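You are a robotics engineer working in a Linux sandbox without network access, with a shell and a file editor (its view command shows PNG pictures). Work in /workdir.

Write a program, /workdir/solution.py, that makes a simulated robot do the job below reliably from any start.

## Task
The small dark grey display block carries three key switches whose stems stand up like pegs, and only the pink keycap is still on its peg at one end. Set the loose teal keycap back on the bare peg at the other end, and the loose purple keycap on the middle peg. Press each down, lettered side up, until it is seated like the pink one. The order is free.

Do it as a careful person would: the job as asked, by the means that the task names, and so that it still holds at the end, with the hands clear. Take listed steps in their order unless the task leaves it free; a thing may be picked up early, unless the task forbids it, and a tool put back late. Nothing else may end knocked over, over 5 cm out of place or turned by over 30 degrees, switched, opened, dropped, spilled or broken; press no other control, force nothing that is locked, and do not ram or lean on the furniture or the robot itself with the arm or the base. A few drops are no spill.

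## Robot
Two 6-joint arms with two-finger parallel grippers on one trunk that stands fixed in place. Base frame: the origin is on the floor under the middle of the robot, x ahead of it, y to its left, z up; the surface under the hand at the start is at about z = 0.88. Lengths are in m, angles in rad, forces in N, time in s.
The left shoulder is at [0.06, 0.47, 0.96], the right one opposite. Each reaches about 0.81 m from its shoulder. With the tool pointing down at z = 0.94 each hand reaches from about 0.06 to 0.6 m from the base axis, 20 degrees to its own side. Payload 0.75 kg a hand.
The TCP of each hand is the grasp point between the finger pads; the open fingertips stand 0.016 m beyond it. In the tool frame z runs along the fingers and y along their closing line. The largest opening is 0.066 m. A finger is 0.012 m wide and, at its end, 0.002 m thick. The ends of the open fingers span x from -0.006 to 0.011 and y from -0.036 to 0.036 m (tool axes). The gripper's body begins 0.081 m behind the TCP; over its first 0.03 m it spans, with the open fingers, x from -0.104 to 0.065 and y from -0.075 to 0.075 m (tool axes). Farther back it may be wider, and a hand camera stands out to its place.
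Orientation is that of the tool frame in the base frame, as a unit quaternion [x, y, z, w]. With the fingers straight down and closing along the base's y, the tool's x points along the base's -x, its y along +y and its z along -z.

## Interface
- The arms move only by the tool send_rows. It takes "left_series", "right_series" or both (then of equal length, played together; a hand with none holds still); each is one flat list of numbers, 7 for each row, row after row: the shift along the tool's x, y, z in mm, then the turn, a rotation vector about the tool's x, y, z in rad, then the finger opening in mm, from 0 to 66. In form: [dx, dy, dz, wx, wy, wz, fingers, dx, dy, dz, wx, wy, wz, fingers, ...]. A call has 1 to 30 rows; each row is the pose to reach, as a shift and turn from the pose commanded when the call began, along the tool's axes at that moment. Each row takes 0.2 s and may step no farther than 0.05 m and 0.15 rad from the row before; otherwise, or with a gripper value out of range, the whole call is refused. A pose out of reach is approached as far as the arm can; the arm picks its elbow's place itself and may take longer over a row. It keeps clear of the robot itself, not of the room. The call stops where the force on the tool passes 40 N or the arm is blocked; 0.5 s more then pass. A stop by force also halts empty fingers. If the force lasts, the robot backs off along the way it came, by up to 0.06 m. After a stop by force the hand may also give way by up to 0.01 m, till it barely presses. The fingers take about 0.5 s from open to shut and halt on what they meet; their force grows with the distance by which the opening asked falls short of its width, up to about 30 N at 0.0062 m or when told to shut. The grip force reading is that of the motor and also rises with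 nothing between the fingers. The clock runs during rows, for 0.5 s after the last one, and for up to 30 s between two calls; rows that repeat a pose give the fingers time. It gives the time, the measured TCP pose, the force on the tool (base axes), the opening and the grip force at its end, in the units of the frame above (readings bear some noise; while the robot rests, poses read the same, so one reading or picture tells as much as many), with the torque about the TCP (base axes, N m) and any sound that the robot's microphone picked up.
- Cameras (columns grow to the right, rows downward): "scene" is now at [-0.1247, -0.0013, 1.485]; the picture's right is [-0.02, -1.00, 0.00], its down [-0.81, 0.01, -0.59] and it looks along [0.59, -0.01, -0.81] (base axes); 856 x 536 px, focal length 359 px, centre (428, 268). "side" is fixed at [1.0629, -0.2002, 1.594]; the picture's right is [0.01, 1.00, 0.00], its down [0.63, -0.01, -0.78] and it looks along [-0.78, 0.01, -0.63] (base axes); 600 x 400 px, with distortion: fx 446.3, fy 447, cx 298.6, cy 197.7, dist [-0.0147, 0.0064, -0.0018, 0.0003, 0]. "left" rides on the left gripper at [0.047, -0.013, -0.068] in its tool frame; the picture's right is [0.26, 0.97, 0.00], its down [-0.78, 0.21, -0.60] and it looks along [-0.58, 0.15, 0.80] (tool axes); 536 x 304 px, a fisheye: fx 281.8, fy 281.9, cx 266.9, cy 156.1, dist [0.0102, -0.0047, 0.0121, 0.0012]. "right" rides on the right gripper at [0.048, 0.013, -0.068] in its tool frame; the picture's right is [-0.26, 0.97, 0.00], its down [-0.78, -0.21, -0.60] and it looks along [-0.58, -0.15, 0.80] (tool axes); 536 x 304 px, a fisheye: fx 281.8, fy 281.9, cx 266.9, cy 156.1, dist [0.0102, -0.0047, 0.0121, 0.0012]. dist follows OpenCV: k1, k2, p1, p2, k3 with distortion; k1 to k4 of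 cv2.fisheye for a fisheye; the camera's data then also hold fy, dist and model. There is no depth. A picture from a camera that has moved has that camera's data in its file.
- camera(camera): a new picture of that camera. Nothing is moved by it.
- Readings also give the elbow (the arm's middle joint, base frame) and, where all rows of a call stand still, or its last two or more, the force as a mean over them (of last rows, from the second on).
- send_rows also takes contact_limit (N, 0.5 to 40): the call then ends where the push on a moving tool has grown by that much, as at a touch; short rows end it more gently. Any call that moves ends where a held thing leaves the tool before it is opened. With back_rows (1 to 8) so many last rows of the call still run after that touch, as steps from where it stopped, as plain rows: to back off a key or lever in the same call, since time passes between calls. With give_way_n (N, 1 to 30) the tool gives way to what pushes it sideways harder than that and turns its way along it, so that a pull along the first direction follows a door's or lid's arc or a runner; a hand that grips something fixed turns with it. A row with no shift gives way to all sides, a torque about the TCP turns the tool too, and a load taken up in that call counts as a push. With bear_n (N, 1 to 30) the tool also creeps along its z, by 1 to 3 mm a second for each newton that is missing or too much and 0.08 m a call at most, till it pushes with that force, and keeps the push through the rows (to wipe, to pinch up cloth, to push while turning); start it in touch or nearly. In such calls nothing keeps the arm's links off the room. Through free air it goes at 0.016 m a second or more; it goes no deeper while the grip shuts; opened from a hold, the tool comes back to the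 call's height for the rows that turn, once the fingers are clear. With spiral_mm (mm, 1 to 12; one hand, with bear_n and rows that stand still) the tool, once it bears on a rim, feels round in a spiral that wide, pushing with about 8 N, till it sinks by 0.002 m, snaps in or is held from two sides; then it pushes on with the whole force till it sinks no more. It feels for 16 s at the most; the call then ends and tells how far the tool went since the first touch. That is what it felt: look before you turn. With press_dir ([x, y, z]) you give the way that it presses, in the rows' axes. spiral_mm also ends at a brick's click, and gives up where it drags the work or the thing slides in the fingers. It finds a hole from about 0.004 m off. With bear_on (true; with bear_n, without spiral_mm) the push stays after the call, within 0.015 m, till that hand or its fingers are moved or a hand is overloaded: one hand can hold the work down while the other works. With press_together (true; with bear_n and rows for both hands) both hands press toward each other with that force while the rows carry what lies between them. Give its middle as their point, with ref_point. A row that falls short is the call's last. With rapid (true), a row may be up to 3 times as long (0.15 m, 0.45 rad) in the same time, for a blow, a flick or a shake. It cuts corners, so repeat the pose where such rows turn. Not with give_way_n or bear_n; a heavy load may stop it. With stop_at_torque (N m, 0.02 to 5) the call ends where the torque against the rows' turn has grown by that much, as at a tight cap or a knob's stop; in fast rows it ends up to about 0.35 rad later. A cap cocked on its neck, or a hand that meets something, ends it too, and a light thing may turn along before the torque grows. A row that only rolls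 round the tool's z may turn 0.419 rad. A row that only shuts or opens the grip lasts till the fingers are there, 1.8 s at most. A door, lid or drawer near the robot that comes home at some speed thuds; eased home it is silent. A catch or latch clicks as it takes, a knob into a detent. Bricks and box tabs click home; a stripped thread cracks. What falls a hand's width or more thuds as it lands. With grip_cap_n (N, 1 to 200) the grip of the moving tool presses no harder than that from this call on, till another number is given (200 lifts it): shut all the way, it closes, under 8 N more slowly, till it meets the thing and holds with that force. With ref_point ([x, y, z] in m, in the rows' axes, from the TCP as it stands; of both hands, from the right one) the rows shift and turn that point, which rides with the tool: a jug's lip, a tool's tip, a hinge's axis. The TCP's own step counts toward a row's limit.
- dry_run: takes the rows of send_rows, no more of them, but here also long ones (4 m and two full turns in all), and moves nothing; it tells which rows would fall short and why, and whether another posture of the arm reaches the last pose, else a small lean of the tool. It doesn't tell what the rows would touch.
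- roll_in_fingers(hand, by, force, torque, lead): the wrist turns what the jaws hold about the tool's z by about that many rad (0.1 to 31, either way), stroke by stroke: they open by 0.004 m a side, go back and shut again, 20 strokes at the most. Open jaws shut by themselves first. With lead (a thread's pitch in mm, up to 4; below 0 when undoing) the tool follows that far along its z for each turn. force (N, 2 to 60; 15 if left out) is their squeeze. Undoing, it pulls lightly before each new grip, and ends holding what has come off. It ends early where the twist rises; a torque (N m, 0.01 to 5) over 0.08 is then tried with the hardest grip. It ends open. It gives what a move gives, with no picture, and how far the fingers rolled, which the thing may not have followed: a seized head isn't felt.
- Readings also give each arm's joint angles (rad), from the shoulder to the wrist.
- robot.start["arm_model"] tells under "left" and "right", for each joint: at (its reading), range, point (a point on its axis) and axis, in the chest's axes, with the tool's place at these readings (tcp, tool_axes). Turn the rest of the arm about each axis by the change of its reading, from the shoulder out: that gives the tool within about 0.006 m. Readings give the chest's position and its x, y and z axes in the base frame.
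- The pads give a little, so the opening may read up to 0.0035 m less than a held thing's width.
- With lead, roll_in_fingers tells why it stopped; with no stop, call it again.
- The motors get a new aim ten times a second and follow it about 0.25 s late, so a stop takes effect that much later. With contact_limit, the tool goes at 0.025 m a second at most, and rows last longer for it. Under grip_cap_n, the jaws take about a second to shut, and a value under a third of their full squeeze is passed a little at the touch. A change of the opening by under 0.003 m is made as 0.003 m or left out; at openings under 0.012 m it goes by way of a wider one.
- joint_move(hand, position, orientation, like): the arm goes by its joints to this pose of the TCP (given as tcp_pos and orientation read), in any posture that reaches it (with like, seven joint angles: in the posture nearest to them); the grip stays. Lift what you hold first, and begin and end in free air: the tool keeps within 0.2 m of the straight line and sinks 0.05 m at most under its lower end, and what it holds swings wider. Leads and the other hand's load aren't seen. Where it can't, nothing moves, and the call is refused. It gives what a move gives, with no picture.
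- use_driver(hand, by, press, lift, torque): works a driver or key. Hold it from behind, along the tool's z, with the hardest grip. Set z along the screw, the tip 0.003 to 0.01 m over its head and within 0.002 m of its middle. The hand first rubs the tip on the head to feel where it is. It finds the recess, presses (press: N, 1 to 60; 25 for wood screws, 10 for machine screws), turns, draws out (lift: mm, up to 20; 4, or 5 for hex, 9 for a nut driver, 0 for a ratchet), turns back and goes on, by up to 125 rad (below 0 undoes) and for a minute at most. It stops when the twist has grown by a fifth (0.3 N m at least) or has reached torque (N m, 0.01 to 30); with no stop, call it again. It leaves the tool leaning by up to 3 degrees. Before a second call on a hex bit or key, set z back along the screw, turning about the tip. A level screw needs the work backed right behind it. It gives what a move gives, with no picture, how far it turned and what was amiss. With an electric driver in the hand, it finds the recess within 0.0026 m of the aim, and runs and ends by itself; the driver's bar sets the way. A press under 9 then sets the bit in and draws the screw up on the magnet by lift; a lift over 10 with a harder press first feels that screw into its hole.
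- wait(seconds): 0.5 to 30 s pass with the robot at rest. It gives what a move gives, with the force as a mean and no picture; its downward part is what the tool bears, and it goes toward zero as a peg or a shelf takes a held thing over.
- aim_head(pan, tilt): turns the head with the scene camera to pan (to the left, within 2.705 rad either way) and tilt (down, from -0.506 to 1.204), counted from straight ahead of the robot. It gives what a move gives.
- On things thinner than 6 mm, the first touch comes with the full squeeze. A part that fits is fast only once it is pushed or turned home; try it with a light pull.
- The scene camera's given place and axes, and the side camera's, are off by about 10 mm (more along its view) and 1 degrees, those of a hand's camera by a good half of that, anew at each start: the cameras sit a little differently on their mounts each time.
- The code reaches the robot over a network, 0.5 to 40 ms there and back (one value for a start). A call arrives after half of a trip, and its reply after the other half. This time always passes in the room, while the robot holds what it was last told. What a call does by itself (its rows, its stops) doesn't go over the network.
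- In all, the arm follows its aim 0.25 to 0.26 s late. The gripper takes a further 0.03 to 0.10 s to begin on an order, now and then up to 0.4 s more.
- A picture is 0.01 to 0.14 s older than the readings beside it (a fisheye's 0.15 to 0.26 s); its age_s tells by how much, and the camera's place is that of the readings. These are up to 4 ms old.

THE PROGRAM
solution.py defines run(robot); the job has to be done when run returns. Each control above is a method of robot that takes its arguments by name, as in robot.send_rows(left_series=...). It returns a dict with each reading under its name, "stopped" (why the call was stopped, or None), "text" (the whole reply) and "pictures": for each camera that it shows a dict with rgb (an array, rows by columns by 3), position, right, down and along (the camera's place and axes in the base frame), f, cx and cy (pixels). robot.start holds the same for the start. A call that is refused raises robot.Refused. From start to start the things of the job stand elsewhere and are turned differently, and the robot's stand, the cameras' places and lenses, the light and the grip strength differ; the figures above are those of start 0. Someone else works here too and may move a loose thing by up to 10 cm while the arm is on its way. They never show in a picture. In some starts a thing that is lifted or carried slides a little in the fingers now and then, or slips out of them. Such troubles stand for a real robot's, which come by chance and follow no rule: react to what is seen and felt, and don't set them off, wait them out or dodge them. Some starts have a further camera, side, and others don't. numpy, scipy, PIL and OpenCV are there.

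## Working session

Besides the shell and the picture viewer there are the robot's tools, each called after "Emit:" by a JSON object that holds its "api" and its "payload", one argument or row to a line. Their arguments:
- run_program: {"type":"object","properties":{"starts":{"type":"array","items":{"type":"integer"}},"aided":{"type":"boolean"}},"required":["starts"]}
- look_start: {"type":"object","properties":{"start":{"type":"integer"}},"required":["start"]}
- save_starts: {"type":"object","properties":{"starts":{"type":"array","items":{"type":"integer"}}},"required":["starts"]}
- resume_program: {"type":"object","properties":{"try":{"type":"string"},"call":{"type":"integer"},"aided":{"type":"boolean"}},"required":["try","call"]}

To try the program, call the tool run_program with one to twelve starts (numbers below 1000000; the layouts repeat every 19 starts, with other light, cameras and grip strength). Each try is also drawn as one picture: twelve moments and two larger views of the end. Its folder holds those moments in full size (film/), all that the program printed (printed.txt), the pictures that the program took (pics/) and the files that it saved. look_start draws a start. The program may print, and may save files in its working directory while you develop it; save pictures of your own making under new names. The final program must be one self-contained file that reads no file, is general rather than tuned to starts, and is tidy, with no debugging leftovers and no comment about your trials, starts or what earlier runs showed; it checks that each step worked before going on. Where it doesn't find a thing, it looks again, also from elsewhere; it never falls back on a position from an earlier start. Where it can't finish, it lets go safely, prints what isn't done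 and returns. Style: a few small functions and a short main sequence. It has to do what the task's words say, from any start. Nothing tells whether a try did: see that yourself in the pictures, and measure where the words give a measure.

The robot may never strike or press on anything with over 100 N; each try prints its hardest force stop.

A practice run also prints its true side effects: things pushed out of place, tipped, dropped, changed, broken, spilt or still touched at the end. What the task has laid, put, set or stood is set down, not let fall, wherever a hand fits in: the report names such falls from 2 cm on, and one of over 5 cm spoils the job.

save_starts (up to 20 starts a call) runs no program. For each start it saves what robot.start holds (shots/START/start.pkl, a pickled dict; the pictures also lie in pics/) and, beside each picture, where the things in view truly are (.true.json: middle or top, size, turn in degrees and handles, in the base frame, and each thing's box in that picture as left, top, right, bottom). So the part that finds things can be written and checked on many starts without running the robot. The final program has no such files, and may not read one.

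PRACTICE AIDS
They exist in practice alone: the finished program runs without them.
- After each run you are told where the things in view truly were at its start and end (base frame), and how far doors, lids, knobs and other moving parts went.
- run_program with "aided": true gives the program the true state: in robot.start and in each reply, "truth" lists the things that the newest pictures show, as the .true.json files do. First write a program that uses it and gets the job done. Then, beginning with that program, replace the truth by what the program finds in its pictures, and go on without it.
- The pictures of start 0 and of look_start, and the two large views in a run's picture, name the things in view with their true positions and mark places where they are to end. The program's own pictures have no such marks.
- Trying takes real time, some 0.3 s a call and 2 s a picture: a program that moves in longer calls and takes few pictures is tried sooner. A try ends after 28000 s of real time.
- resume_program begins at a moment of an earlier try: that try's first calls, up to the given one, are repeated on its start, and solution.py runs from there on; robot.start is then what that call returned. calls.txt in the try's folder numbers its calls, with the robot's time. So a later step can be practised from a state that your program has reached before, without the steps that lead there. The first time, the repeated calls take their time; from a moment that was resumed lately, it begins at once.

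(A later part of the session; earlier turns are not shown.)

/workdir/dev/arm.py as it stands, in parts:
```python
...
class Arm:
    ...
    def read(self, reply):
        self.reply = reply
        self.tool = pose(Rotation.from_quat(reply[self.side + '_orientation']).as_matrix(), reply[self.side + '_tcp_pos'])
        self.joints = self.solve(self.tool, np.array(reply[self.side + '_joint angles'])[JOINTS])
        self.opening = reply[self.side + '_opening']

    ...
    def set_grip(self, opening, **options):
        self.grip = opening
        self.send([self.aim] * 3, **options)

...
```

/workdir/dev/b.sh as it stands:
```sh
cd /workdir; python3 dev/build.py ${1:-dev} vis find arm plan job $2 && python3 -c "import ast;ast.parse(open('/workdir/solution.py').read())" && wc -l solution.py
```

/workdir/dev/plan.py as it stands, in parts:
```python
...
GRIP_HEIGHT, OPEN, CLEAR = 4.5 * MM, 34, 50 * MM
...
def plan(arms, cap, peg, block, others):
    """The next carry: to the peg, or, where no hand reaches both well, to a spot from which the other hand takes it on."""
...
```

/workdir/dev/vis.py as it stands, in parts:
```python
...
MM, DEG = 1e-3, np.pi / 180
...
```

```bash
cd /workdir && cat dev/find.py
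```

```text
from vis import *  # dev

BENCH = 0.88
PEGS = {'teal': -32, 'purple': 0, 'pink': 32}
SEAT_HEIGHT, CAP_HEIGHT = 26.9, 8.85
CAP = tower('cap', 0, (0, 17.65), (CAP_HEIGHT, 12.7))
TIPS = np.array([4.7, 0, 15.1]) * MM
HELD_SPREAD = np.r_[3 * MM, 0.15 * MM, 0.15 * MM, 8 * DEG, 10 * DEG, 1.5 * DEG]


def seat(colour):
    return shift(PEGS[colour] * MM, 0, SEAT_HEIGHT * MM)


def block_solids(capped):
    solids = [Solid('block', [(0, -49.6, 49.6, -19.6, 19.6), (15.4, -49.6, 49.6, -19.6, 19.6)])]
    for colour, x in PEGS.items():
        solids.append(tower('housing', x, (16.85, 14.9), (22.5, 10.7)))
        solids.append(tower('cap', x, (SEAT_HEIGHT, 17.65), (SEAT_HEIGHT + CAP_HEIGHT, 12.7)) if colour in capped
                      else tower('stem', x, (22.5, 6), (26.2, 4)))
    return solids


def finger_edges(opening):
    """Lines along the outline of both fingertips (tool frame): points, direction, side that is outside."""
    lines = []
    for s in (-1, 1):
        y = s * opening / MM / 2
        for start, step, outside in (((9.5, y, 15.2), (-9.6, 0, -0.3), s), ((-0.1, y - s * 0.1, 14.9), (-8, s * 2.2, -22), s),
                                     ((9.5, y + s * 1.7, 15.2), (4.4, s * 9.6, -22), -s)):
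            lines.append((MM * (start + np.linspace(0.12, 0.88, 14)[:, None] * step), unit(np.array(step)), outside))
    return lines


def find_fingers(view, T, opening):
    """The true pose of the tool in its camera's frame, from the outline of the open fingers."""
    lines = finger_edges(opening)
    points = np.vstack([p for p, _, _ in lines])
    outward = np.vstack([s * unit(view.project(apply(T, p + MM * d)) - view.project(apply(T, p)))[:, ::-1] * [-1, 1]
                         for p, d, s in lines])
    steps = np.arange(-21, 21.1, 1.5) * MM
    moves = np.stack(np.meshgrid(steps, steps, steps), -1).reshape(-1, 3)
    uv, light = view.project(apply(T, points[::2]) + moves[:, None]), cv2.GaussianBlur(view.light, (0, 0), 1.5)
    contrast = sample(light, uv + 3 * outward[::2]) - sample(light, uv - 3 * outward[::2])
    prior = T = shift(*moves[np.argmax(contrast.clip(-0.6, 0.6).mean(1))]) @ T
    for reach in (5, 3, 2, 2):
        found = [find_edge(view, T, p, d, reach, s, view.image) for p, d, s in lines]
        uv, normals, peak = [np.concatenate(part) for part in zip(*found)]
        T, errors, _ = adjust(view, T, prior, np.r_[[5 * MM] * 3, [0.3 * DEG] * 3], points, uv, normals,
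                              1.0 * (peak > 15), reach / 4)
    return T, np.mean((np.abs(errors) < 0.8) & (peak > 15))


def blobs(view, colour, height):
    """Cap-sized patches of a colour: their rays' points at that height (base frame), areas over the expected, masks."""
    count, labels, stats, centres = cv2.connectedComponentsWithStats((view.map(colour) > 0.5).astype(np.uint8))
    found = []
    for k in range(1, count):
        ray = view.pose[:3, :3] @ view.ray(centres[k])
        if ray[2] < -0.2 and stats[k, 4] > 8:
            distance = (height - view.pose[2, 3]) / ray[2]
            size = stats[k, 4] / (view.focal[0] * 17 * MM / distance) ** 2
            point = view.pose[:3, 3] + distance * ray
            if 0.15 < size < 2.2 and 0.15 < point[0] < 0.68 and abs(point[1]) < 0.42:
                found.append((point, size, labels == k))
    return sorted(found, key=lambda blob: abs(np.log(blob[1])))


def block_marks(capped):
    """Points on and about the block, by what they should look like."""
    top = [(x, y, 15.4) for x in range(-46, 47, 4) for y in (-16, -12, 12, 16)]
    top += [(x, y, 15.4) for x in (-46, -16, 16, 46) for y in range(-8, 9, 4)]
    around = [(x, y, 12) for x in range(-48, 49, 6) for y in (-25, 25)] + [(x, y, 12) for x in (-55, 55) for y in range(-18, 19, 6)]
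    marks = [('grey', 2, top), ('bench', 1, around)]
    for colour, x in PEGS.items():
        ring = [(x + a, b) for a in (-4.5, 0, 4.5) for b in (-4.5, 0, 4.5) if a or b]
        marks.append((colour, 1, [(*p, 35.7) for p in ring]) if colour in capped else ('pale', 0.5, [(*p, 22.5) for p in ring]))
    return [(name, weight, MM * np.array(points)) for name, weight, points in marks]


def best_block(view, poses, capped):
    """Of these poses (base frame) the one at which the picture looks most like the block, and how much so."""
    poses, solids = inv(view.pose) @ np.array(poses), block_solids(capped)[1:]
    middle, score, total = poses[len(poses) // 2], 0, 0
    for name, weight, points in block_marks(capped):
        cloud = np.einsum('nij,kj->nki', poses[:, :3, :3], points) + poses[:, None, :3, 3]
        seen = view.shows(cloud.reshape(-1, 3)).reshape(cloud.shape[:2])
        score += weight * np.where(seen, sample(view.map(name), view.project(cloud)), 0.45).mean(1)
        total += weight
    return view.pose @ poses[np.argmax(score)], score.max() / total


def spot_block(view, capped):
    """The block's rough pose from its pink cap, wherever it is in the picture."""
    options = [best_block(view, [shift(*point) @ turn(z=yaw) @ shift(0, 0, -4.5 * MM) @ inv(seat('pink'))
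                                 for yaw in np.arange(0, 360, 3) * DEG], capped)
               for point, _, _ in blobs(view, 'pink', BENCH + 31.4 * MM)[:8]]
    return max(options, key=lambda option: option[1], default=(None, 0))


def track_block(view, guess, capped, wide):
    """The block's fine pose near a guess, and the share of its edges that agree."""
    for step in ((6, 2) if wide else (1,)):
        moves = np.arange(-3, 4) * step
        guess, _ = best_block(view, [guess @ shift(x * MM, y * MM, z * MM) @ turn(z=a * DEG) for x in moves for y in moves
                                     for z in moves[1::2] for a in moves[1::2]], capped)
    T, agree = fit(view, inv(view.pose) @ guess, block_solids(capped), np.r_[[10 * MM] * 3, [4 * DEG] * 3], (6, 4, 3, 2, 1.5))
    return view.pose @ T, agree


def patch(view, colour, mask):
    """A blob as a smooth filled picture."""
    filled = np.zeros(mask.shape, np.uint8)
    cv2.fillConvexPoly(filled, cv2.convexHull(cv2.findNonZero(mask.astype(np.uint8))), 100)
    return cv2.GaussianBlur(filled.astype(np.float32), (0, 0), 1.2)


def fit_loose_cap(view, colour, level):
    """Pose of a cap that lies on the bench (turned as 'level' is, but for its yaw), and how well its edges agree."""
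    options = []
    for point, _, mask in blobs(view, colour, level[2, 3] + 4 * MM)[:2]:
        image = patch(view, colour, mask)
        for yaw in (0, 22, 45, -22):
            T = inv(view.pose) @ pose(level[:3, :3], point) @ turn(z=yaw * DEG) @ shift(z=-4 * MM)
            T, _ = fit(view, T, [CAP], np.r_[[15 * MM] * 3, 1 * DEG, 1 * DEG, 20 * DEG], (6, 3), image)
            T, agree = fit(view, T, [CAP], np.r_[[10 * MM] * 3, 2 * DEG, 2 * DEG, 10 * DEG], (2.5, 2, 1.5))
            options.append((view.pose @ T, agree))
    return max(options, key=lambda option: option[1], default=(None, 0))


def face_points(half):
    steps = np.arange(-half, half + 0.01, 0.25)
    return MM * np.stack(np.broadcast_arrays(steps[None], steps[:, None], CAP_HEIGHT), -1)


def lettering(view, T, half=4.5):
    """The cap's top, seen square on, with its shading taken out."""
    light = np.log(view.image[..., :2].sum(2) + 20)
    detail = cv2.GaussianBlur(light, (0, 0), 0.8) - cv2.GaussianBlur(light, (0, 0), 1.8)
    face = sample(detail, view.project(apply(T, face_points(half))), cv2.INTER_CUBIC)
    return (face - face.mean()) / (face.std() + 1e-6)


def lettering_marks(view, T, letters):
    """Where the letters' strokes truly lie in the picture (points, places, normals, weights), and the likeness."""
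    points, face = face_points(4.5), lettering(view, T)
    uv = view.project(apply(T, points))
    steps = np.stack([np.gradient(uv, axis=1), np.gradient(uv, axis=0)], -2)
    slope = np.linalg.solve(steps, np.stack(np.gradient((face + letters) / 2)[::-1], -1)[..., None])[..., 0]
    steep = norm(slope, axis=-1)
    use = steep > 0.35 * steep.max()
    normals = unit(slope[use])
    places = uv[use] + ((letters - face)[use] / steep[use])[:, None] * normals
    return (points[use], places, normals, 0.3 * (steep[use] / steep.max()) ** 2), np.mean(face * letters)


def foot_marks(view, T, colour, reach):
    """Where the near edge of the cap's foot truly lies in the picture, going by the cap's colour alone."""
    along = np.array([0, 1.0, 0])
    points = MM * (np.array([-8.82, 0, 0]) + np.linspace(-7.5, 7.5, 24)[:, None] * along)
    uv, normals, peak = find_edge(view, T, points, along, reach, 0, view.stain(colour))
    return points, uv, normals, peak ** 2 / (peak ** 2 + 8 ** 2)


class Likeness:
    """How a cap looked just before it was gripped; finds it again in the fingers."""

    def __init__(self, view, T, colour):
        self.colour, self.letters = colour, lettering(view, T)
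        points, uv, normals, _ = foot_marks(view, T, colour, 2)
        self.fringe = np.median(np.sum((uv - view.project(apply(T, points))) * normals, 1))

    def find(self, view, expected):
        """The cap's pose (camera frame) and how like itself it looks there."""
        match = cv2.matchTemplate(lettering(view, expected, 10.5), self.letters, cv2.TM_CCOEFF_NORMED)
        x, y = (np.array(cv2.minMaxLoc(match)[3]) - 24) * 0.25
        T = expected @ shift(x * MM, 0, 0) @ turn(x=-y / CAP_HEIGHT)
        for reach in (6, 3, 2, 1.5, 1.5):
            marks, likeness = lettering_marks(view, T, self.letters)
            points, uv, normals, weights = foot_marks(view, T, self.colour, reach)
            marks = [np.concatenate(pair) for pair in zip(marks, (points, uv - self.fringe * normals, normals, weights))]
            T, _, _ = adjust(view, T, expected, HELD_SPREAD, *marks, max(0.5, reach / 4))
        return T, likeness
```

```bash
cd /workdir && cat dev/arm.py dev/plan.py
```

```text
from find import *  # dev

JOINTS = [0, 1, 3, 4, 5, 6]
PLAY = np.array([3, 15, 6, 3, 5, 4]) * 1e-3
SIDE = np.array([1, 1, 1, 1, -1, 1])
GIVE = np.array([0, 1 / 210, 1 / 330, 0, 0, 0])


def upright(yaw):
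    """Fingers down; at yaw 0 the camera is on the side of the trunk."""
    return turn(z=yaw) @ turn(y=np.pi)


def heading(T):
    return np.arctan2(T[1, 0], T[0, 0])


def wrap(angle):
    return (angle + np.pi) % (2 * np.pi) - np.pi


class Arm:
    """One arm with its camera. Poses are those of the tool, as the motors read them."""

    def __init__(self, robot, side):
        self.robot, self.side, self.grip = robot, side, 66
        model, start = robot.start['arm_model'][side], robot.start
        chest = pose(np.array(start['chest axes']).T, start['chest position'])
        self.zero = np.array(model['at'])[JOINTS]
        self.points = apply(chest, model['point'])[JOINTS]
        self.axes = unit(np.array(model['axis'])[JOINTS] @ chest[:3, :3].T)
        self.home = chest @ pose(Rotation.from_matrix(np.array(model['tool_axes']).T).as_matrix(), model['tcp'])
        self.wrist = apply(inv(self.home), self.points[4])
        self.span = norm(self.points[2] - self.points[1]) + norm(self.points[4] - self.points[2])
        self.read(start)
        self.aim, self.bias = self.tool, PLAY * SIDE - [0, 0.011, 0, 0, 0, 0]
        self.given_mount = self.mount = inv(self.tool) @ View(start['pictures'][side]).pose

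    def read(self, reply):
        self.reply = reply
        self.tool = pose(Rotation.from_quat(reply[self.side + '_orientation']).as_matrix(), reply[self.side + '_tcp_pos'])
        self.joints = self.solve(self.tool, np.array(reply[self.side + '_joint angles'])[JOINTS])
        self.opening = reply[self.side + '_opening']

    def forward(self, joints):
        """The tool's pose at these joint angles, and its Jacobian."""
        T, axes, points = np.eye(4), [], []
        for R, axis, point in zip(Rotation.from_rotvec(self.axes * (joints - self.zero)[:, None]).as_matrix(), self.axes, self.points):
            axes.append(T[:3, :3] @ axis)
            points.append(apply(T, point))
            T = T @ pose(R, point - R @ point)
        T = T @ self.home
        return T, np.hstack([np.cross(axes, T[:3, 3] - np.array(points)), axes]).T

    def posture(self, goal):
        """What a pose asks of the arm: its swing, the share of its full stretch, the wrist's roll."""
        out = apply(goal, self.wrist) - self.points[1]
        swing = np.arctan2(out[1], out[0])
        return swing, norm(out) / self.span, wrap(heading(goal) - swing - np.pi)

    def within_reach(self, goal):
        """The pose, leant towards the shoulder about the fingertips as far as it takes to reach it."""
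        for _ in range(80):
            swing, stretch, _ = self.posture(goal)
            if stretch < 0.99:
                break
            tips = apply(goal, TIPS)
            goal = shift(*tips) @ turn(np.sin(swing) * DEG / 2, -np.cos(swing) * DEG / 2) @ shift(*-tips) @ goal
        return goal

    def solve(self, goal, joints=None):
        """The joint angles that come nearest to this pose."""
        if joints is None:
            goal = self.within_reach(goal)
            swing, _, roll = self.posture(goal)
            joints = np.array([swing * self.axes[0, 2], 0.6, 1.0, 0, 1.5, roll * np.sign(self.axes[5, 2])])
        for _ in range(40):
            T, J = self.forward(joints)
            error = np.r_[goal[:3, 3] - T[:3, 3], Rotation.from_matrix(goal[:3, :3] @ T[:3, :3].T).as_rotvec()]
            if np.abs(error).max() < 1e-6:
                break
            step = np.linalg.solve(J.T @ J + 1e-5 * np.eye(6), J.T @ error)
            joints = joints + step * min(1, 0.3 / np.abs(step).max())
        return joints

    def send(self, poses, **options):
        """Commands these poses, one row each."""
        for k in range(0, len(poses), 30):
            rows = [[*v[:3] / MM, *v[3:], self.grip] for v in (to_vector(inv(self.aim) @ T) for T in poses[k:k + 30])]
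            self.read(self.robot.send_rows(**{self.side + '_series': np.ravel(rows).tolist()}, **options))
            self.aim = poses[k:k + 30][-1]
            note('send', self, options=options)  # dev
            if self.reply['stopped']:
                self.aim = self.tool
                return False
        return True

    def path(self, start, end, step=25 * MM):
        """Poses between two sets of joint angles: the tool goes straight and turns as the joints do."""
        a, b = self.forward(start)[0], self.forward(end)[0]
        count = int(max(norm(b[:3, 3] - a[:3, 3]) / step, np.abs(end - start).sum() / 0.14)) + 1
        return [pose(self.forward(start + t * (end - start))[0][:3, :3], a[:3, 3] + t * (b[:3, 3] - a[:3, 3]))
                for t in np.arange(1, count + 1) / count]

    def commanded(self):
        return self.solve(self.aim, self.joints)

    def move(self, goal):
        """Goes straight to a pose, within some millimetres."""
        joints = self.solve(goal)
        lead = self.bias - PLAY * SIDE + PLAY * np.clip((joints - self.joints) / 0.01, -1, 1)
        return self.send(self.path(self.commanded(), joints + lead))

    def travel(self, goal, clearance):
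        """Goes to a pose by way of a height at which the fingertips are clear of all things."""
        for T in (self.tool, goal):
            missing = BENCH + clearance - apply(T, TIPS)[2]
            if missing > 3 * MM and not self.move(shift(z=missing) @ T):
                return False
        return self.move(goal)

    def settle(self, goal, within=0.4 * MM, tries=4):
        """Comes to a pose with each joint from the same side, and again with the miss allowed for, till it is there."""
        joints = self.solve(goal)
        for _ in range(tries):
            aim = joints + self.bias
            back, there, rest = aim - SIDE * (2 * PLAY + 0.012), aim, aim - SIDE * PLAY
            rows = self.path(self.commanded(), back) + [self.forward(q)[0] for q in (back, (back + there) / 2, there, there, rest)]
            if not self.send(rows):
                return False
            self.bias = self.bias + 0.7 * (joints - self.joints)
            miss = self.tool[:3, 3] - goal[:3, 3]
            note('settle', self, miss=miss / MM, turn=to_vector(inv(goal) @ self.tool)[3:] / DEG, bias=self.bias * 1000)  # dev
            if norm(miss[:2]) < within and abs(miss[2]) < within + 0.6 * MM:
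                break
        return True

    def push(self, depth, force):
        """Lets the hand down by its shoulder alone, then bears straight down with about that force; gives what was heard."""
        start, lever = self.commanded(), -self.forward(self.joints)[1][2]
        low = start.copy()
        low[1] = self.joints[1] + self.bias[1] + depth / lever[1]
        end = low + force * lever * GIVE
        self.send(self.path(start, low, 3 * MM) + self.path(low, end, 4 * MM) + [self.forward(end)[0]] * 2)
        return self.reply.get('heard')

    def relax(self):
        """Stays where it is and presses on nothing."""
        return self.send(self.path(self.commanded(), self.joints + self.bias - SIDE * PLAY, 8 * MM))

    def set_grip(self, opening, **options):
        self.grip = opening
        self.send([self.aim] * 3, **options)

    def look(self):
        time.sleep(0.5)
        view = View(self.robot.camera(camera=self.side)['pictures'][self.side])
        self.tool = view.pose @ inv(self.given_mount)
        view.pose = self.tool @ self.mount
        view.blockers = [(inv(self.mount), finger) for finger in fingers(self.opening)]
        note('look', self, view=view)  # dev
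        return view

    def calibrate(self):
        """Finds where the camera truly sits on the hand."""
        T, agree = find_fingers(self.look(), inv(self.given_mount), self.opening)
        note('calibrate', self, agree=agree, off=(inv(T) - self.given_mount)[:3, 3] / MM)  # dev
        if agree > 0.7:
            self.mount = inv(T)
        return agree > 0.7
from arm import *  # dev

GRIP_HEIGHT, OPEN, CLEAR = 4.5 * MM, 34, 50 * MM
LEANS = np.arange(-36, 37, 4) * DEG
HAND = fingers(OPEN * MM) + [Solid('body', [(-81, -104, 65, -75, 75), (-120, -104, 65, -75, 75)]),
                             Solid('camera', [(-50, 30, 75, -35, 35), (-90, 30, 75, -35, 35)])]
BULK = MM * np.array([(x, y, 16) for x in range(-50, 51, 5) for y in (-20, -10, 10, 20)]
                     + [(x, y, 36) for x in range(-40, 41, 5) for y in (-8, 0, 8)])
Carry = namedtuple('Carry', 'cost arm source target grip')


def grasp(lean):
    """The tool's pose in the frame of the cap that it grips by its sloping sides."""
    touch = TIPS + [4 * MM * np.clip(lean / (20 * DEG), -1, 1), 0, 0]
    return shift(z=GRIP_HEIGHT) @ turn(y=np.pi - lean) @ shift(*-touch)


def quarter_turns(T):
    return [T @ turn(z=k * np.pi / 2) for k in range(4)]


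def nearest_turn(T, like):
    return min(quarter_turns(T), key=lambda option: abs(wrap(heading(option) - heading(like))))


def strain(arm, tool):
    """The cost of a pose near the end of the arm's reach or roll."""
    _, stretch, roll = arm.posture(tool)
    return (max(stretch - 0.94, 0) / 0.025) ** 3 + abs(roll / (130 * DEG)) ** 2 + (max(abs(roll) - 140 * DEG, 0) / (5 * DEG)) ** 2


def crowding(tool, block):
    """The cost of a hand that comes near the block at this pose."""
    points = apply(inv(tool) @ block, BULK)
    gap = min((points @ part.normals.T - part.levels).max(1).min() for part in HAND)
    return (max(10 * MM - gap, 0) / (3 * MM)) ** 2


def pose_cost(arm, cap, grip, block):
    """The cost of gripping a cap at this pose; on the block, the camera sees most when it looks across the row."""
    cost = strain(arm, cap @ grip)
    if cap[2, 3] > block[2, 3] + 15 * MM:
        return cost + 0.7 * abs(np.cos(heading(cap) - heading(block)))
    return cost + crowding(cap @ grip, block) if cost < 50 else cost


def best_carry(arms, source, target, block):
    """The easiest way for one hand to take a cap from one pose to another, each up to quarter turns."""
    options, ends = [], (quarter_turns(source), quarter_turns(target))
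    for arm in arms:
        for lean in LEANS:
            grip = grasp(lean)
            (a, start), (b, end) = [min(((pose_cost(arm, T, grip, block), T) for T in turns), key=first) for turns in ends]
            options.append(Carry(a + b + (lean / (10 * DEG)) ** 2, arm, start, end, grip))
    return min(options, key=first)


def free_spots(cap, block, others):
    """Poses on the bench near a cap's place that are clear of the block and of other caps."""
    spots = [shift(x, y, cap[2, 3]) for x in cap[0, 3] + np.arange(-0.075, 0.02, 0.025) for y in np.arange(-0.09, 0.13, 0.03)]
    return [spot @ turn(z=yaw * DEG) for spot in spots for yaw in (0, 30, 60)
            if norm(apply(block, BULK)[:, :2] - spot[:2, 3], axis=1).min() > 35 * MM
            and all(norm(other[:2, 3] - spot[:2, 3]) > 50 * MM for other in others)]


def plan(arms, cap, peg, block, others):
    """The next carry: to the peg, or, where no hand reaches both well, to a spot from which the other hand takes it on."""
    direct = best_carry(arms, cap, peg, block)
    options = [(direct.cost, direct)]
    if direct.cost > 5:
        giver = min(arms, key=lambda arm: norm(cap[:3, 3] - arm.points[1]))
        for spot in free_spots(cap, block, others):
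            leg = best_carry([giver], cap, spot, block)
            if leg.cost + 3 < min(options, key=first)[0]:
                options.append((leg.cost + 3 + best_carry(arms, spot, peg, block).cost, leg))
    return min(options, key=first)[1]
```

```bash
cd /workdir && cat dev/job.py dev/devlog.py dev/sl.sh dev/lm.py dev/load.py
```

```text
from plan import *  # dev

HOVER = 3.5 * MM


class Trouble(Exception):
    """A step did not work; the job goes on from a fresh look."""


def park(arm):
    arm.travel(shift(0.33, 0.36 if arm.side == 'left' else -0.36, 1.06) @ upright(0), 0.09)


def views(robot, arms):
    """Pictures of the bench from one place after another."""
    for pan, tilt in ((0, 0.95), (0.25, 0.8), (-0.25, 0.8)):
        robot.aim_head(pan=pan, tilt=tilt)
        time.sleep(0.3)
        yield View(robot.camera(camera='scene')['pictures']['scene'])
    if 'side' in robot.start['pictures']:
        yield View(robot.camera(camera='side')['pictures']['side'])
    for arm in arms:
        for x, y in ((0.36, 0.1), (0.46, 0.2), (0.28, 0.05)):
            arm.travel(shift(x, y if arm.side == 'left' else -y, 1.0) @ upright(0), 0.09)
            yield arm.look()
        park(arm)


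def survey(robot, arms, capped, colour):
    """Rough poses of the block and of the loose caps; looks on till it has the block and the cap of this colour."""
    block, caps = None, {}
    for view in views(robot, arms):
        if block is None:
            found, score = spot_block(view, capped)
            block = found if score > 0.75 else None
        for name in set(PEGS) - capped - set(caps):
            for point, _, _ in blobs(view, name, BENCH + 4 * MM)[:1]:
                caps[name] = shift(*point[:2], BENCH)
        note('survey', view=view, block=None if block is None else to_vector(block), caps={k: np.round(v[:2, 3], 3).tolist() for k, v in caps.items()})  # dev
        if block is not None and (colour is None or colour in caps):
            return block, caps
    raise Trouble('the block was not found' if block is None else 'it was not found')


def see_cap(arm, colour, like):
    """The loose cap's pose as the hand's camera has it, and the picture."""
    view = arm.look()
    cap, agree = fit_loose_cap(view, colour, like)
    note('cap', arm, T=cap, agree=float(agree), v=None if cap is None else to_vector(cap) / np.r_[[MM] * 3, [DEG] * 3])  # dev
    if agree < 0.7:
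        raise Trouble('it was not seen lying flat where it had been')
    return nearest_turn(cap, like), view


def inspect(arms, colour, rough):
    """Looks at a cap from above with the nearer hand; gives that hand and the cap's pose."""
    arm = min(arms, key=lambda arm: norm(rough[:3, 3] - arm.points[1]))
    facing = rough @ turn(z=arm.posture(rough @ upright(0))[0] / 2)
    arm.travel(shift(z=CLEAR) @ facing @ grasp(0), CLEAR)
    return arm, see_cap(arm, colour, facing)[0]


class Hold:
    """A cap in the fingers: how it looks and where it sits in the tool's frame."""

    def __init__(self, arm, colour, cap, view):
        self.arm, self.colour, self.likeness = arm, colour, Likeness(view, inv(view.pose) @ cap, colour)
        arm.set_grip(0, grip_cap_n=5)
        arm.set_grip(0, grip_cap_n=200)
        self.width, self.gripped = arm.opening, inv(arm.tool) @ cap
        self.gripped[1, 3] = 0
        self.gripped = self.pose = self.gripped @ turn(z=-np.arctan2(self.gripped[1, 0], self.gripped[1, 1]))
        self.look()

    def look(self):
        """Takes a picture and measures the cap anew; as its sides slope, the opening tells how far it has slid down."""
        view, arm = self.arm.look(), self.arm
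        expected = self.gripped @ shift(z=(arm.opening - self.width) / 0.6)
        T, likeness = self.likeness.find(view, inv(arm.mount) @ expected)
        self.pose = arm.mount @ T
        note('held', arm, held=self.pose, like=float(likeness), op=arm.opening / MM, d=to_vector(inv(self.gripped) @ self.pose) / np.r_[[MM] * 3, [DEG] * 3])  # dev
        if likeness < 0.7 or not 9 * MM < arm.opening < 19 * MM:
            raise Trouble('it is not in the fingers as it should be')
        view.blockers.append((T, CAP))
        return view

    def tool_at(self, target, height):
        return target @ shift(z=height) @ inv(self.pose)


def pick(arm, colour, cap, grip):
    """Brings the fingers round the cap by sight and grips it."""
    arm.set_grip(OPEN)
    arm.travel(shift(z=40 * MM) @ cap @ grip, CLEAR)
    for step in range(7):
        seen, view = see_cap(arm, colour, cap)
        if norm(seen[:3, 3] - cap[:3, 3]) > 30 * MM or abs(wrap(heading(seen) - heading(cap))) > 15 * DEG:
            raise Trouble('it was moved')
        cap = seen
        miss = to_vector(inv(cap) @ arm.tool @ inv(grip))
        note('miss', arm, miss=miss / np.r_[[MM] * 3, [DEG] * 3])  # dev
        if (np.abs(miss) < np.r_[1.0 * MM, 1.2 * MM, 0.7 * MM, 2 * DEG, 5 * DEG, 2 * DEG] * (1 + 0.3 * max(step - 3, 0))).all():
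            return Hold(arm, colour, cap, view)
        arm.settle(shift(z=12 * MM * (norm(miss[:3]) > 22 * MM)) @ cap @ grip, 0.8 * MM)
    raise Trouble('the fingers did not come to lie round it')


def let_go(arm):
    arm.relax()
    arm.set_grip(28)
    arm.move(shift(z=35 * MM) @ arm.tool)


def set_down(hold, spot):
    """Sets the cap on the bench, feeling for it."""
    arm = hold.arm
    arm.travel(hold.tool_at(spot, 15 * MM), CLEAR)
    hold.look()
    arm.settle(hold.tool_at(spot, 6 * MM), 2 * MM)
    for _ in range(6):
        before = arm.tool[2, 3]
        arm.push(4 * MM, 0)
        if before - arm.tool[2, 3] < 1 * MM:
            return let_go(arm)
    raise Trouble('the bench was not felt under it')


def sight(hold, block, peg, capped, wide=False):
    """The block, the peg's seat and the held cap's offset from that seat, all from one picture."""
    view = hold.look()
    block, agree = track_block(view, block, capped, wide)
    peg = nearest_turn(block @ seat(hold.colour), peg)
    miss = to_vector(inv(peg) @ hold.arm.tool @ hold.pose)
    note('sight', hold.arm, block=block, capped=list(capped), agree=float(agree), miss=miss / np.r_[[MM] * 3, [DEG] * 3], b=block[:3, 3] / MM)  # dev
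    if agree < 0.6:
        raise Trouble('the block was not seen where it had been')
    return block, peg, miss


def press_on(hold, block, peg, capped):
    """Lines the cap up over its peg by sight and presses it home; gives the block's pose."""
    arm = hold.arm
    arm.travel(hold.tool_at(peg, 20 * MM), CLEAR)
    block, peg, miss = sight(hold, block, peg, capped, True)
    arm.settle(hold.tool_at(peg, 9 * MM), 1.5 * MM)
    block, peg, miss = sight(hold, block, peg, capped)
    for offset in MM * np.array(OFFSETS):
        for step in range(6):
            arm.settle(hold.tool_at(peg @ shift(*offset), HOVER))
            block, peg, miss = sight(hold, block, peg, capped)
            if norm(miss[:2] - offset) < (0.45 + 0.1 * step) * MM and norm(miss[3:]) < 4 * DEG:
                break
        heard = arm.push(miss[2] + 1 * MM, 16)
        block, peg, miss = sight(hold, block, peg, capped)
        note('pressed', offset=offset / MM, heard=heard)  # dev
        if heard:
            return block
        arm.relax()
        arm.move(shift(z=6 * MM) @ arm.tool)
        block, peg, miss = sight(hold, block, peg, capped)
    raise Trouble('it did not snap on')


OFFSETS = [(0, 0), (0, 0), (0.8, 0), (-0.8, 0)]


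def fetch_and_seat(robot, arms, colour, capped):
    """One carry of a cap; tells whether that seated it."""
    block, caps = survey(robot, arms, capped, colour)
    looker, cap = inspect(arms, colour, caps.pop(colour))
    carry = plan(arms, cap, block @ seat(colour), block, caps.values())
    note('plan', side=carry.arm.side, cost=carry.cost, lean=np.arcsin(carry.grip[0, 2]) / DEG, yaws=np.array([heading(carry.source), heading(carry.target)]) / DEG, to=carry.target[:3, 3] / MM)  # dev
    if carry.arm is not looker:
        park(looker)
    hold = pick(carry.arm, colour, carry.source, carry.grip)
    if carry.target[2, 3] < block[2, 3] + 15 * MM:
        set_down(hold, carry.target)
        return False
    press_on(hold, block, carry.target, capped)
    let_go(carry.arm)
    carry.arm.look()
    return True


def run(robot):
    arms, capped = [Arm(robot, 'left'), Arm(robot, 'right')], {'pink'}
    for arm in arms:
        park(arm)
        arm.calibrate()
    for colour in ('teal', 'purple'):
        for _ in range(3):
            try:
                if fetch_and_seat(robot, arms, colour, capped):
                    capped.add(colour)
            except Trouble as trouble:
                print(colour, trouble)
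                note('trouble', what=str(trouble))  # dev
                return
            for arm in arms:
                park(arm)
            if colour in capped:
                break
import pickle as _pickle, time as _time
_LOG = []
def note(tag, arm=None, **k):
    e = dict(tag=tag, **k)
    if arm is not None:
        e.update(side=arm.side, tool=arm.tool.copy(), aim=arm.aim.copy(), mount=arm.mount.copy(), opening=arm.opening, joints=arm.joints.copy(),
                 reply={a: b for a, b in arm.reply.items() if a not in ('pictures', 'truth')})
    if 'view' in e:
        v = e['view']
        e['view'] = dict(rgb=v.image.astype('uint8'), pose=v.pose.copy(), focal=v.focal, centre=v.centre, fisheye=v.fisheye)
    _LOG.append(e)
    show = {a: (np.round(b, 2).tolist() if isinstance(b, (np.ndarray, float)) else b) for a, b in k.items() if a not in ('view', 'truth', 'capped') and not (isinstance(b, np.ndarray) and b.shape == (4, 4))}
    line = '%d %s' % (len(_LOG) - 1, tag)
    if tag == 'send':
        r, s = arm.reply, arm.side
        line += ' %s t%.1f p%s lag%s F%s op%.1f g%s %s' % (s[0], r['clock'], np.round(arm.tool[:3, 3] * 1000, 1).tolist(), np.round((arm.tool - arm.aim)[:3, 3] * 1000, 1).tolist(), r[s + '_ft_force'], arm.opening * 1000, r[s + '_gripper_force'], r['stopped'] or '')
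        extra = {a: b for a, b in r.items() if not a.startswith(('left', 'right', 'chest', 'head')) and a not in ('pictures', 'truth', 'text', 'clock', 'stopped')}
        show = {**show['options'], **extra}
    with open('log.txt', 'a') as f: f.write(line + ' ' + (str(show).replace("'", '') if show else '') + '\n')
def _save():
    _pickle.dump(_LOG, open('log.pkl', 'wb'))
_run = run
def run(robot):
    try:
        _run(robot)
    finally:
        _save()
# short log
for r in "$@"; do for d in /workdir/runs/$r*; do echo "== $d"; grep -v "^[0-9]* \(look\|settle\|send\)" $d/log.txt | cut -c1-170; done; done
from load import *
from dbg import *
import sys
L=load(sys.argv[1]); cols=int(sys.argv[2]); sc=float(sys.argv[3]); crop=list(map(int,sys.argv[4].split(','))) if sys.argv[4]!='-' else None
idx=[i for i,e in enumerate(L) if 'view' in e]
sel=eval('idx[%s]'%sys.argv[5]) if ':' in sys.argv[5] else list(map(int,sys.argv[5].split(',')))
ims=[]
for i in sel:
    im=L[i]['view']['rgb']
    if im.shape[0]!=304: im=cv2.resize(im,(536,304))
    if crop: im=im[crop[1]:crop[3],crop[0]:crop[2]]
    im=cv2.resize((255*(im/255)**.75).astype(np.uint8),None,fx=sc,fy=sc,interpolation=cv2.INTER_CUBIC)
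    cv2.putText(im,str(i),(4,16),0,.55,(255,255,0),1); ims.append(im)
grid(ims,cols)
import pickle, numpy as np
from arm import *
def load(run):
    import glob
    return pickle.load(open(glob.glob('/workdir/runs/%s*/log.pkl'%run)[0],'rb'))
def view_of(e):
    d=e['view']; P=d['pose']
    pic=dict(rgb=d['rgb'],right=P[:3,0],down=P[:3,1],along=P[:3,2],position=P[:3,3],f=d['focal'][0],fy=d['focal'][1],cx=d['centre'][0],cy=d['centre'][1],dist=d['fisheye'],model='fisheye' if d['fisheye'] is not None else None)
    v=View(pic)
    if 'mount' in e and d['fisheye'] is not None: v.blockers=[(inv(e['mount']),f) for f in fingers(e['opening'])]
    return v
def show(T): 
    v=to_vector(T); return '%s %s'%(np.round(v[:3]/MM,2),np.round(v[3:]/DEG,2))
np.set_printoptions(suppress=True,linewidth=160)
```

```bash
cd /workdir && python3 - <<'E'
import re
p='dev/job.py'; s=open(p).read()
s=s.replace("""        arm.set_grip(0, grip_cap_n=5)
        arm.set_grip(0, grip_cap_n=200)
""","""        for force in (5, 10, 15):
            arm.set_grip(0, grip_cap_n=force)
""")
open(p,'w').write(s)
p='dev/plan.py'; s=open(p).read()
s=s.replace("GRIP_HEIGHT, OPEN, CLEAR = 4.5 * MM","GRIP_HEIGHT, OPEN, CLEAR = 3.8 * MM")
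open(p,'w').write(s)
E
sh dev/b.sh dev; cat dev/build.py; cat dev/x5.py
```

```text
916 solution.py
import sys
dev = sys.argv[1] == 'dev'
out = []
for f in sys.argv[2:]:
    for l in open('/workdir/dev/' + f + '.py'):
        if l.rstrip().endswith('# dev') and (not dev or l.startswith('from ')): continue
        out.append(l)
    out.append('\n')
if dev: out.append(open('/workdir/dev/devlog.py').read())
open('/workdir/solution.py', 'w').write(''.join(out))
class Hold:
    def __init__(self,arm,colour,cap,view):
        like=Likeness(view,inv(view.pose)@cap,colour); z0=arm.tool[2,3]; g=inv(arm.tool)@cap
        miss=to_vector(inv(cap)@arm.tool@inv(GRIP))
        g[1,3]=0; g=g@turn(z=-np.arctan2(g[1,0],g[1,1]))
        out=['%s h%.1f x%.1f y%.1f'%(TAG,(GRIP_HEIGHT+miss[2])/MM,miss[0]/MM,miss[1]/MM)]
        def rep(tag,pic=True):
            s='%s op%.1f dz%.1f'%(tag,arm.opening/MM,(arm.tool[2,3]-z0)/MM)
            if pic:
                T,a=like.find(arm.look(),inv(arm.mount)@g); d=to_vector(inv(g)@arm.mount@T)
                s+=' r%.0f p%.0f w%.0f L%.2f'%(d[3]/DEG,d[4]/DEG,d[5]/DEG,a)
            if arm.reply['stopped']: s+=' STOP'
            out.append(s)
        for f in FORCES:
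            arm.set_grip(0,grip_cap_n=f); rep('%d(%.0f)'%(f,arm.reply['left_gripper_force']),f in (FORCES[0],FORCES[-1]))
            if arm.opening<9*MM: break
        else:
            arm.move(shift(z=12*MM)@arm.tool); robot_.wait(seconds=3); arm.send([arm.aim]); rep('up')
            arm.push(arm.tool[2,3]-z0+1*MM,16); rep('press')
            arm.relax()
        note('trial',text=' | '.join(out))
def run(robot):
    global GRIP_HEIGHT,GRIP,TAG,FORCES,robot_
    robot_=robot
    arms=[Arm(robot,'left'),Arm(robot,'right')]
    for arm in arms: park(arm); arm.calibrate()
    block,caps=survey(robot,arms,{'pink'},'teal')
    arm,cap=inspect(arms,'teal',caps['teal'])
    for lean,h,FORCES in ((0,4,(5,10,15)),(0,2.5,(5,10,15)),(12,3,(5,10,15)),(12,1.5,(5,10,15)),(24,3,(5,10,15)),(24,1.5,(5,10,15)),(0,4,(5,10,15,22,30)),(12,3,(5,10,15,22,30))):
        GRIP_HEIGHT=h*MM; GRIP=grasp(lean*DEG); TAG='lean%d'%lean
        try: pick(arm,'teal',cap,GRIP)
        except Trouble as t: note('trial',text=str(t))
        let_go(arm); cap=see_cap(arm,'teal',cap)[0]
```

Emit:
{"api": "run_program", "payload": {
  "starts": [1,0,3]
}}

```text
start 1: the program ran to its end; ended at 97 s after 63 calls; force stops 0; side effects: none; picture: runs/014_start1/film.png
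truly, at the start (base frame, m): keycap display block middle [0.319, 0.061, 0.893], turned -79.0 degrees; keycap middle [0.325, 0.03, 0.911], turned -79.0 degrees; keycap middle [0.38, -0.07, 0.884], turned -90.0 degrees; keycap middle [0.4, 0.15, 0.884], turned -90.0 degrees; divider strip middle [0.65, 0.193, 0.881], turned -91.0 degrees; red test key middle [0.55, -0.386, 0.915], slid to -0.0 (shut 0.0, open 0.004)
truly, at the end (base frame, m): keycap display block middle [0.321, 0.062, 0.893], turned -81.0 degrees; keycap middle [0.38, -0.07, 0.884], turned -90.0 degrees; keycap middle [0.326, 0.031, 0.911], turned -81.0 degrees; keycap middle [0.316, 0.094, 0.911], turned -81.0 degrees; number-pad switch plate middle [0.7, 0.044, 0.881], turned -89.0 degrees; short base plate middle [0.707, -0.136, 0.881], turned -91.0 degrees; aluminium offcut middle [0.502, 0.615, 0.881], turned -26.0 degrees; five-light frame plate middle [0.664, 0.39, 0.882], turned -91.0 degrees; divider strip middle [0.65, 0.193, 0.881], turned -91.0 degrees; key tester middle [0.58, -0.43, 0.894], turned -90.0 degrees
truly, parts that move: red test key slides from 0 (shut) to 4 (open) mm: -0 at the start, -0 to -0 on the way, -0 at the end; blue test key slides from 0 (shut) to 4 (open) mm: -0 at the start, -0 to -0 on the way, -0 at the end; yellow test key slides from 0 (shut) to 4 (open) mm: -0 at the start, -0 to -0 on the way, -0 at the end; green test key slides from 0 (shut) to 4 (open) mm: -0 at the start, -0 to -0 on the way, -0 at the end; key tester switch turns from 9 (shut) to -9 (open) degrees: 9 at the start, 9 to 9 on the way, 9 at the end
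purple it was not seen lying flat where it had been

start 0: the program ran to its end; ended at 165 s after 95 calls; force stops 0; side effects: none; picture: runs/014_start0/film.png
truly, at the start (base frame, m): keycap display block middle [0.481, 0.041, 0.893], turned -86.0 degrees; index card middle [0.43, -0.85, 0.88], turned -86.0 degrees; keycap middle [0.45, 0.2, 0.884], turned -90.0 degrees; blue-stem key switch middle [0.596, -0.59, 0.892], turned -71.0 degrees; keycap middle [0.483, 0.009, 0.911], turned -86.0 degrees; brown-stem key switch middle [0.597, -0.548, 0.892], turned -96.0 degrees; keycap middle [0.43, -0.02, 0.884], turned -90.0 degrees; red-stem key switch middle [0.597, -0.515, 0.892], turned -66.0 degrees; switch tray middle [0.615, -0.55, 0.889], turned -88.0 degrees; blue-stem key switch middle [0.635, -0.587, 0.892], turned -69.0 degrees; brown-stem key switch middle [0.634, -0.55, 0.892], turned -66.0 degrees; red-stem key switch middle [0.635, -0.512, 0.892], turned -91.0 degrees; ink pad middle [0.404, -1.01, 0.887], turned -90.0 degrees; parts scale middle [0.65, -0.86, 0.889], turned -90.0 degrees; blue test key middle [0.6, -0.408, 0.915], slid to -0.0 (shut 0.0, open 0.004); ink pad lid middle [0.477, -1.01, 0.882], turned to 180.0 degrees (shut 0.0, open 180.0)
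truly, at the end (base frame, m): keycap display block middle [0.487, 0.047, 0.893], turned -92.0 degrees; keycap middle [0.43, -0.02, 0.884], turned -90.0 degrees; keycap middle [0.486, 0.015, 0.911], turned -92.0 degrees; keycap middle [0.488, 0.079, 0.911], turned -91.0 degrees; yellow test key middle [0.6, -0.36, 0.915], slid to -0.0 (shut 0.0, open 0.004); green test key middle [0.6, -0.384, 0.915], slid to -0.0 (shut 0.0, open 0.004); red test key middle [0.6, -0.336, 0.915], slid to -0.0 (shut 0.0, open 0.004); blue test key middle [0.6, -0.408, 0.915], slid to -0.0 (shut 0.0, open 0.004); short base plate middle [0.757, -0.086, 0.881], turned -91.0 degrees; number-pad switch plate middle [0.75, 0.094, 0.881], turned -89.0 degrees; key tester middle [0.63, -0.38, 0.894], turned -90.0 degrees; red-stem key switch middle [0.597, -0.515, 0.892], turned -66.0 degrees; key tester switch middle [0.648, -0.424, 0.908], turned to 9.0 degrees (shut 9.0, open -9.0); brown-stem key switch middle [0.597, -0.548, 0.892], turned -96.0 degrees; red-stem key switch middle [0.635, -0.512, 0.892], turned -91.0 degrees; switch tray middle [0.615, -0.55, 0.889], turned -88.0 degrees
truly, parts that move: blue test key slides from 0 (shut) to 4 (open) mm: -0 at the start, -0 to -0 on the way, -0 at the end; ink pad lid turns from 0 (shut) to 180 (open) degrees: 180 at the start, 180 to 180 on the way, 180 at the end; green test key slides from 0 (shut) to 4 (open) mm: -0 at the start, -0 to -0 on the way, -0 at the end; yellow test key slides from 0 (shut) to 4 (open) mm: -0 at the start, -0 to -0 on the way, -0 at the end; red test key slides from 0 (shut) to 4 (open) mm: -0 at the start, -0 to -0 on the way, -0 at the end; key tester switch turns from 9 (shut) to -9 (open) degrees: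 9 at the start, 9 to 9 on the way, 9 at the end
purple it was not seen lying flat where it had been

start 3: the program ran to its end; ended at 37 s after 25 calls; force stops 0; side effects: none; picture: runs/014_start3/film.png
truly, at the start (base frame, m): keycap display block middle [0.312, -0.003, 0.893], turned -163.0 degrees; keycap middle [0.281, -0.013, 0.911], turned -163.0 degrees; keycap middle [0.4, 0.15, 0.884], turned -90.0 degrees; keycap middle [0.38, -0.07, 0.884], turned -90.0 degrees; divider strip middle [0.65, 0.193, 0.881], turned -91.0 degrees; red test key middle [0.55, -0.386, 0.915], slid to -0.0 (shut 0.0, open 0.004); number-pad switch plate middle [0.7, 0.044, 0.881], turned -89.0 degrees; yellow test key middle [0.55, -0.41, 0.915], slid to -0.0 (shut 0.0, open 0.004); five-light frame plate middle [0.664, 0.391, 0.882], turned -91.0 degrees
truly, at the end (base frame, m): keycap display block middle [0.312, -0.003, 0.893], turned -163.0 degrees; keycap middle [0.387, 0.131, 0.884], turned -172.0 degrees; keycap middle [0.281, -0.013, 0.911], turned -163.0 degrees; keycap middle [0.38, -0.07, 0.884], turned -90.0 degrees; red test key middle [0.55, -0.386, 0.915], slid to -0.0 (shut 0.0, open 0.004); yellow test key middle [0.55, -0.41, 0.915], slid to -0.0 (shut 0.0, open 0.004); green test key middle [0.55, -0.434, 0.915], slid to -0.0 (shut 0.0, open 0.004); blue test key middle [0.55, -0.458, 0.915], slid to -0.0 (shut 0.0, open 0.004); key tester middle [0.58, -0.43, 0.894], turned -90.0 degrees; number-pad switch plate middle [0.7, 0.044, 0.881], turned -89.0 degrees; divider strip middle [0.65, 0.193, 0.881], turned -91.0 degrees; key tester switch middle [0.598, -0.474, 0.908], turned to 9.0 degrees (shut 9.0, open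 -9.0); red-stem key switch middle [0.547, -0.565, 0.892], turned -66.0 degrees; red-stem key switch middle [0.585, -0.562, 0.892], turned -91.0 degrees; switch tray middle [0.565, -0.6, 0.889], turned -88.0 degrees; brown-stem key switch middle [0.584, -0.6, 0.892], turned -66.0 degrees
truly, parts that move: red test key slides from 0 (shut) to 4 (open) mm: -0 at the start, -0 to -0 on the way, -0 at the end; yellow test key slides from 0 (shut) to 4 (open) mm: -0 at the start, -0 to -0 on the way, -0 at the end; green test key slides from 0 (shut) to 4 (open) mm: -0 at the start, -0 to -0 on the way, -0 at the end; blue test key slides from 0 (shut) to 4 (open) mm: -0 at the start, -0 to -0 on the way, -0 at the end; key tester switch turns from 9 (shut) to -9 (open) degrees: 9 at the start, 9 to 9 on the way, 9 at the end
teal it is not in the fingers as it should be
```

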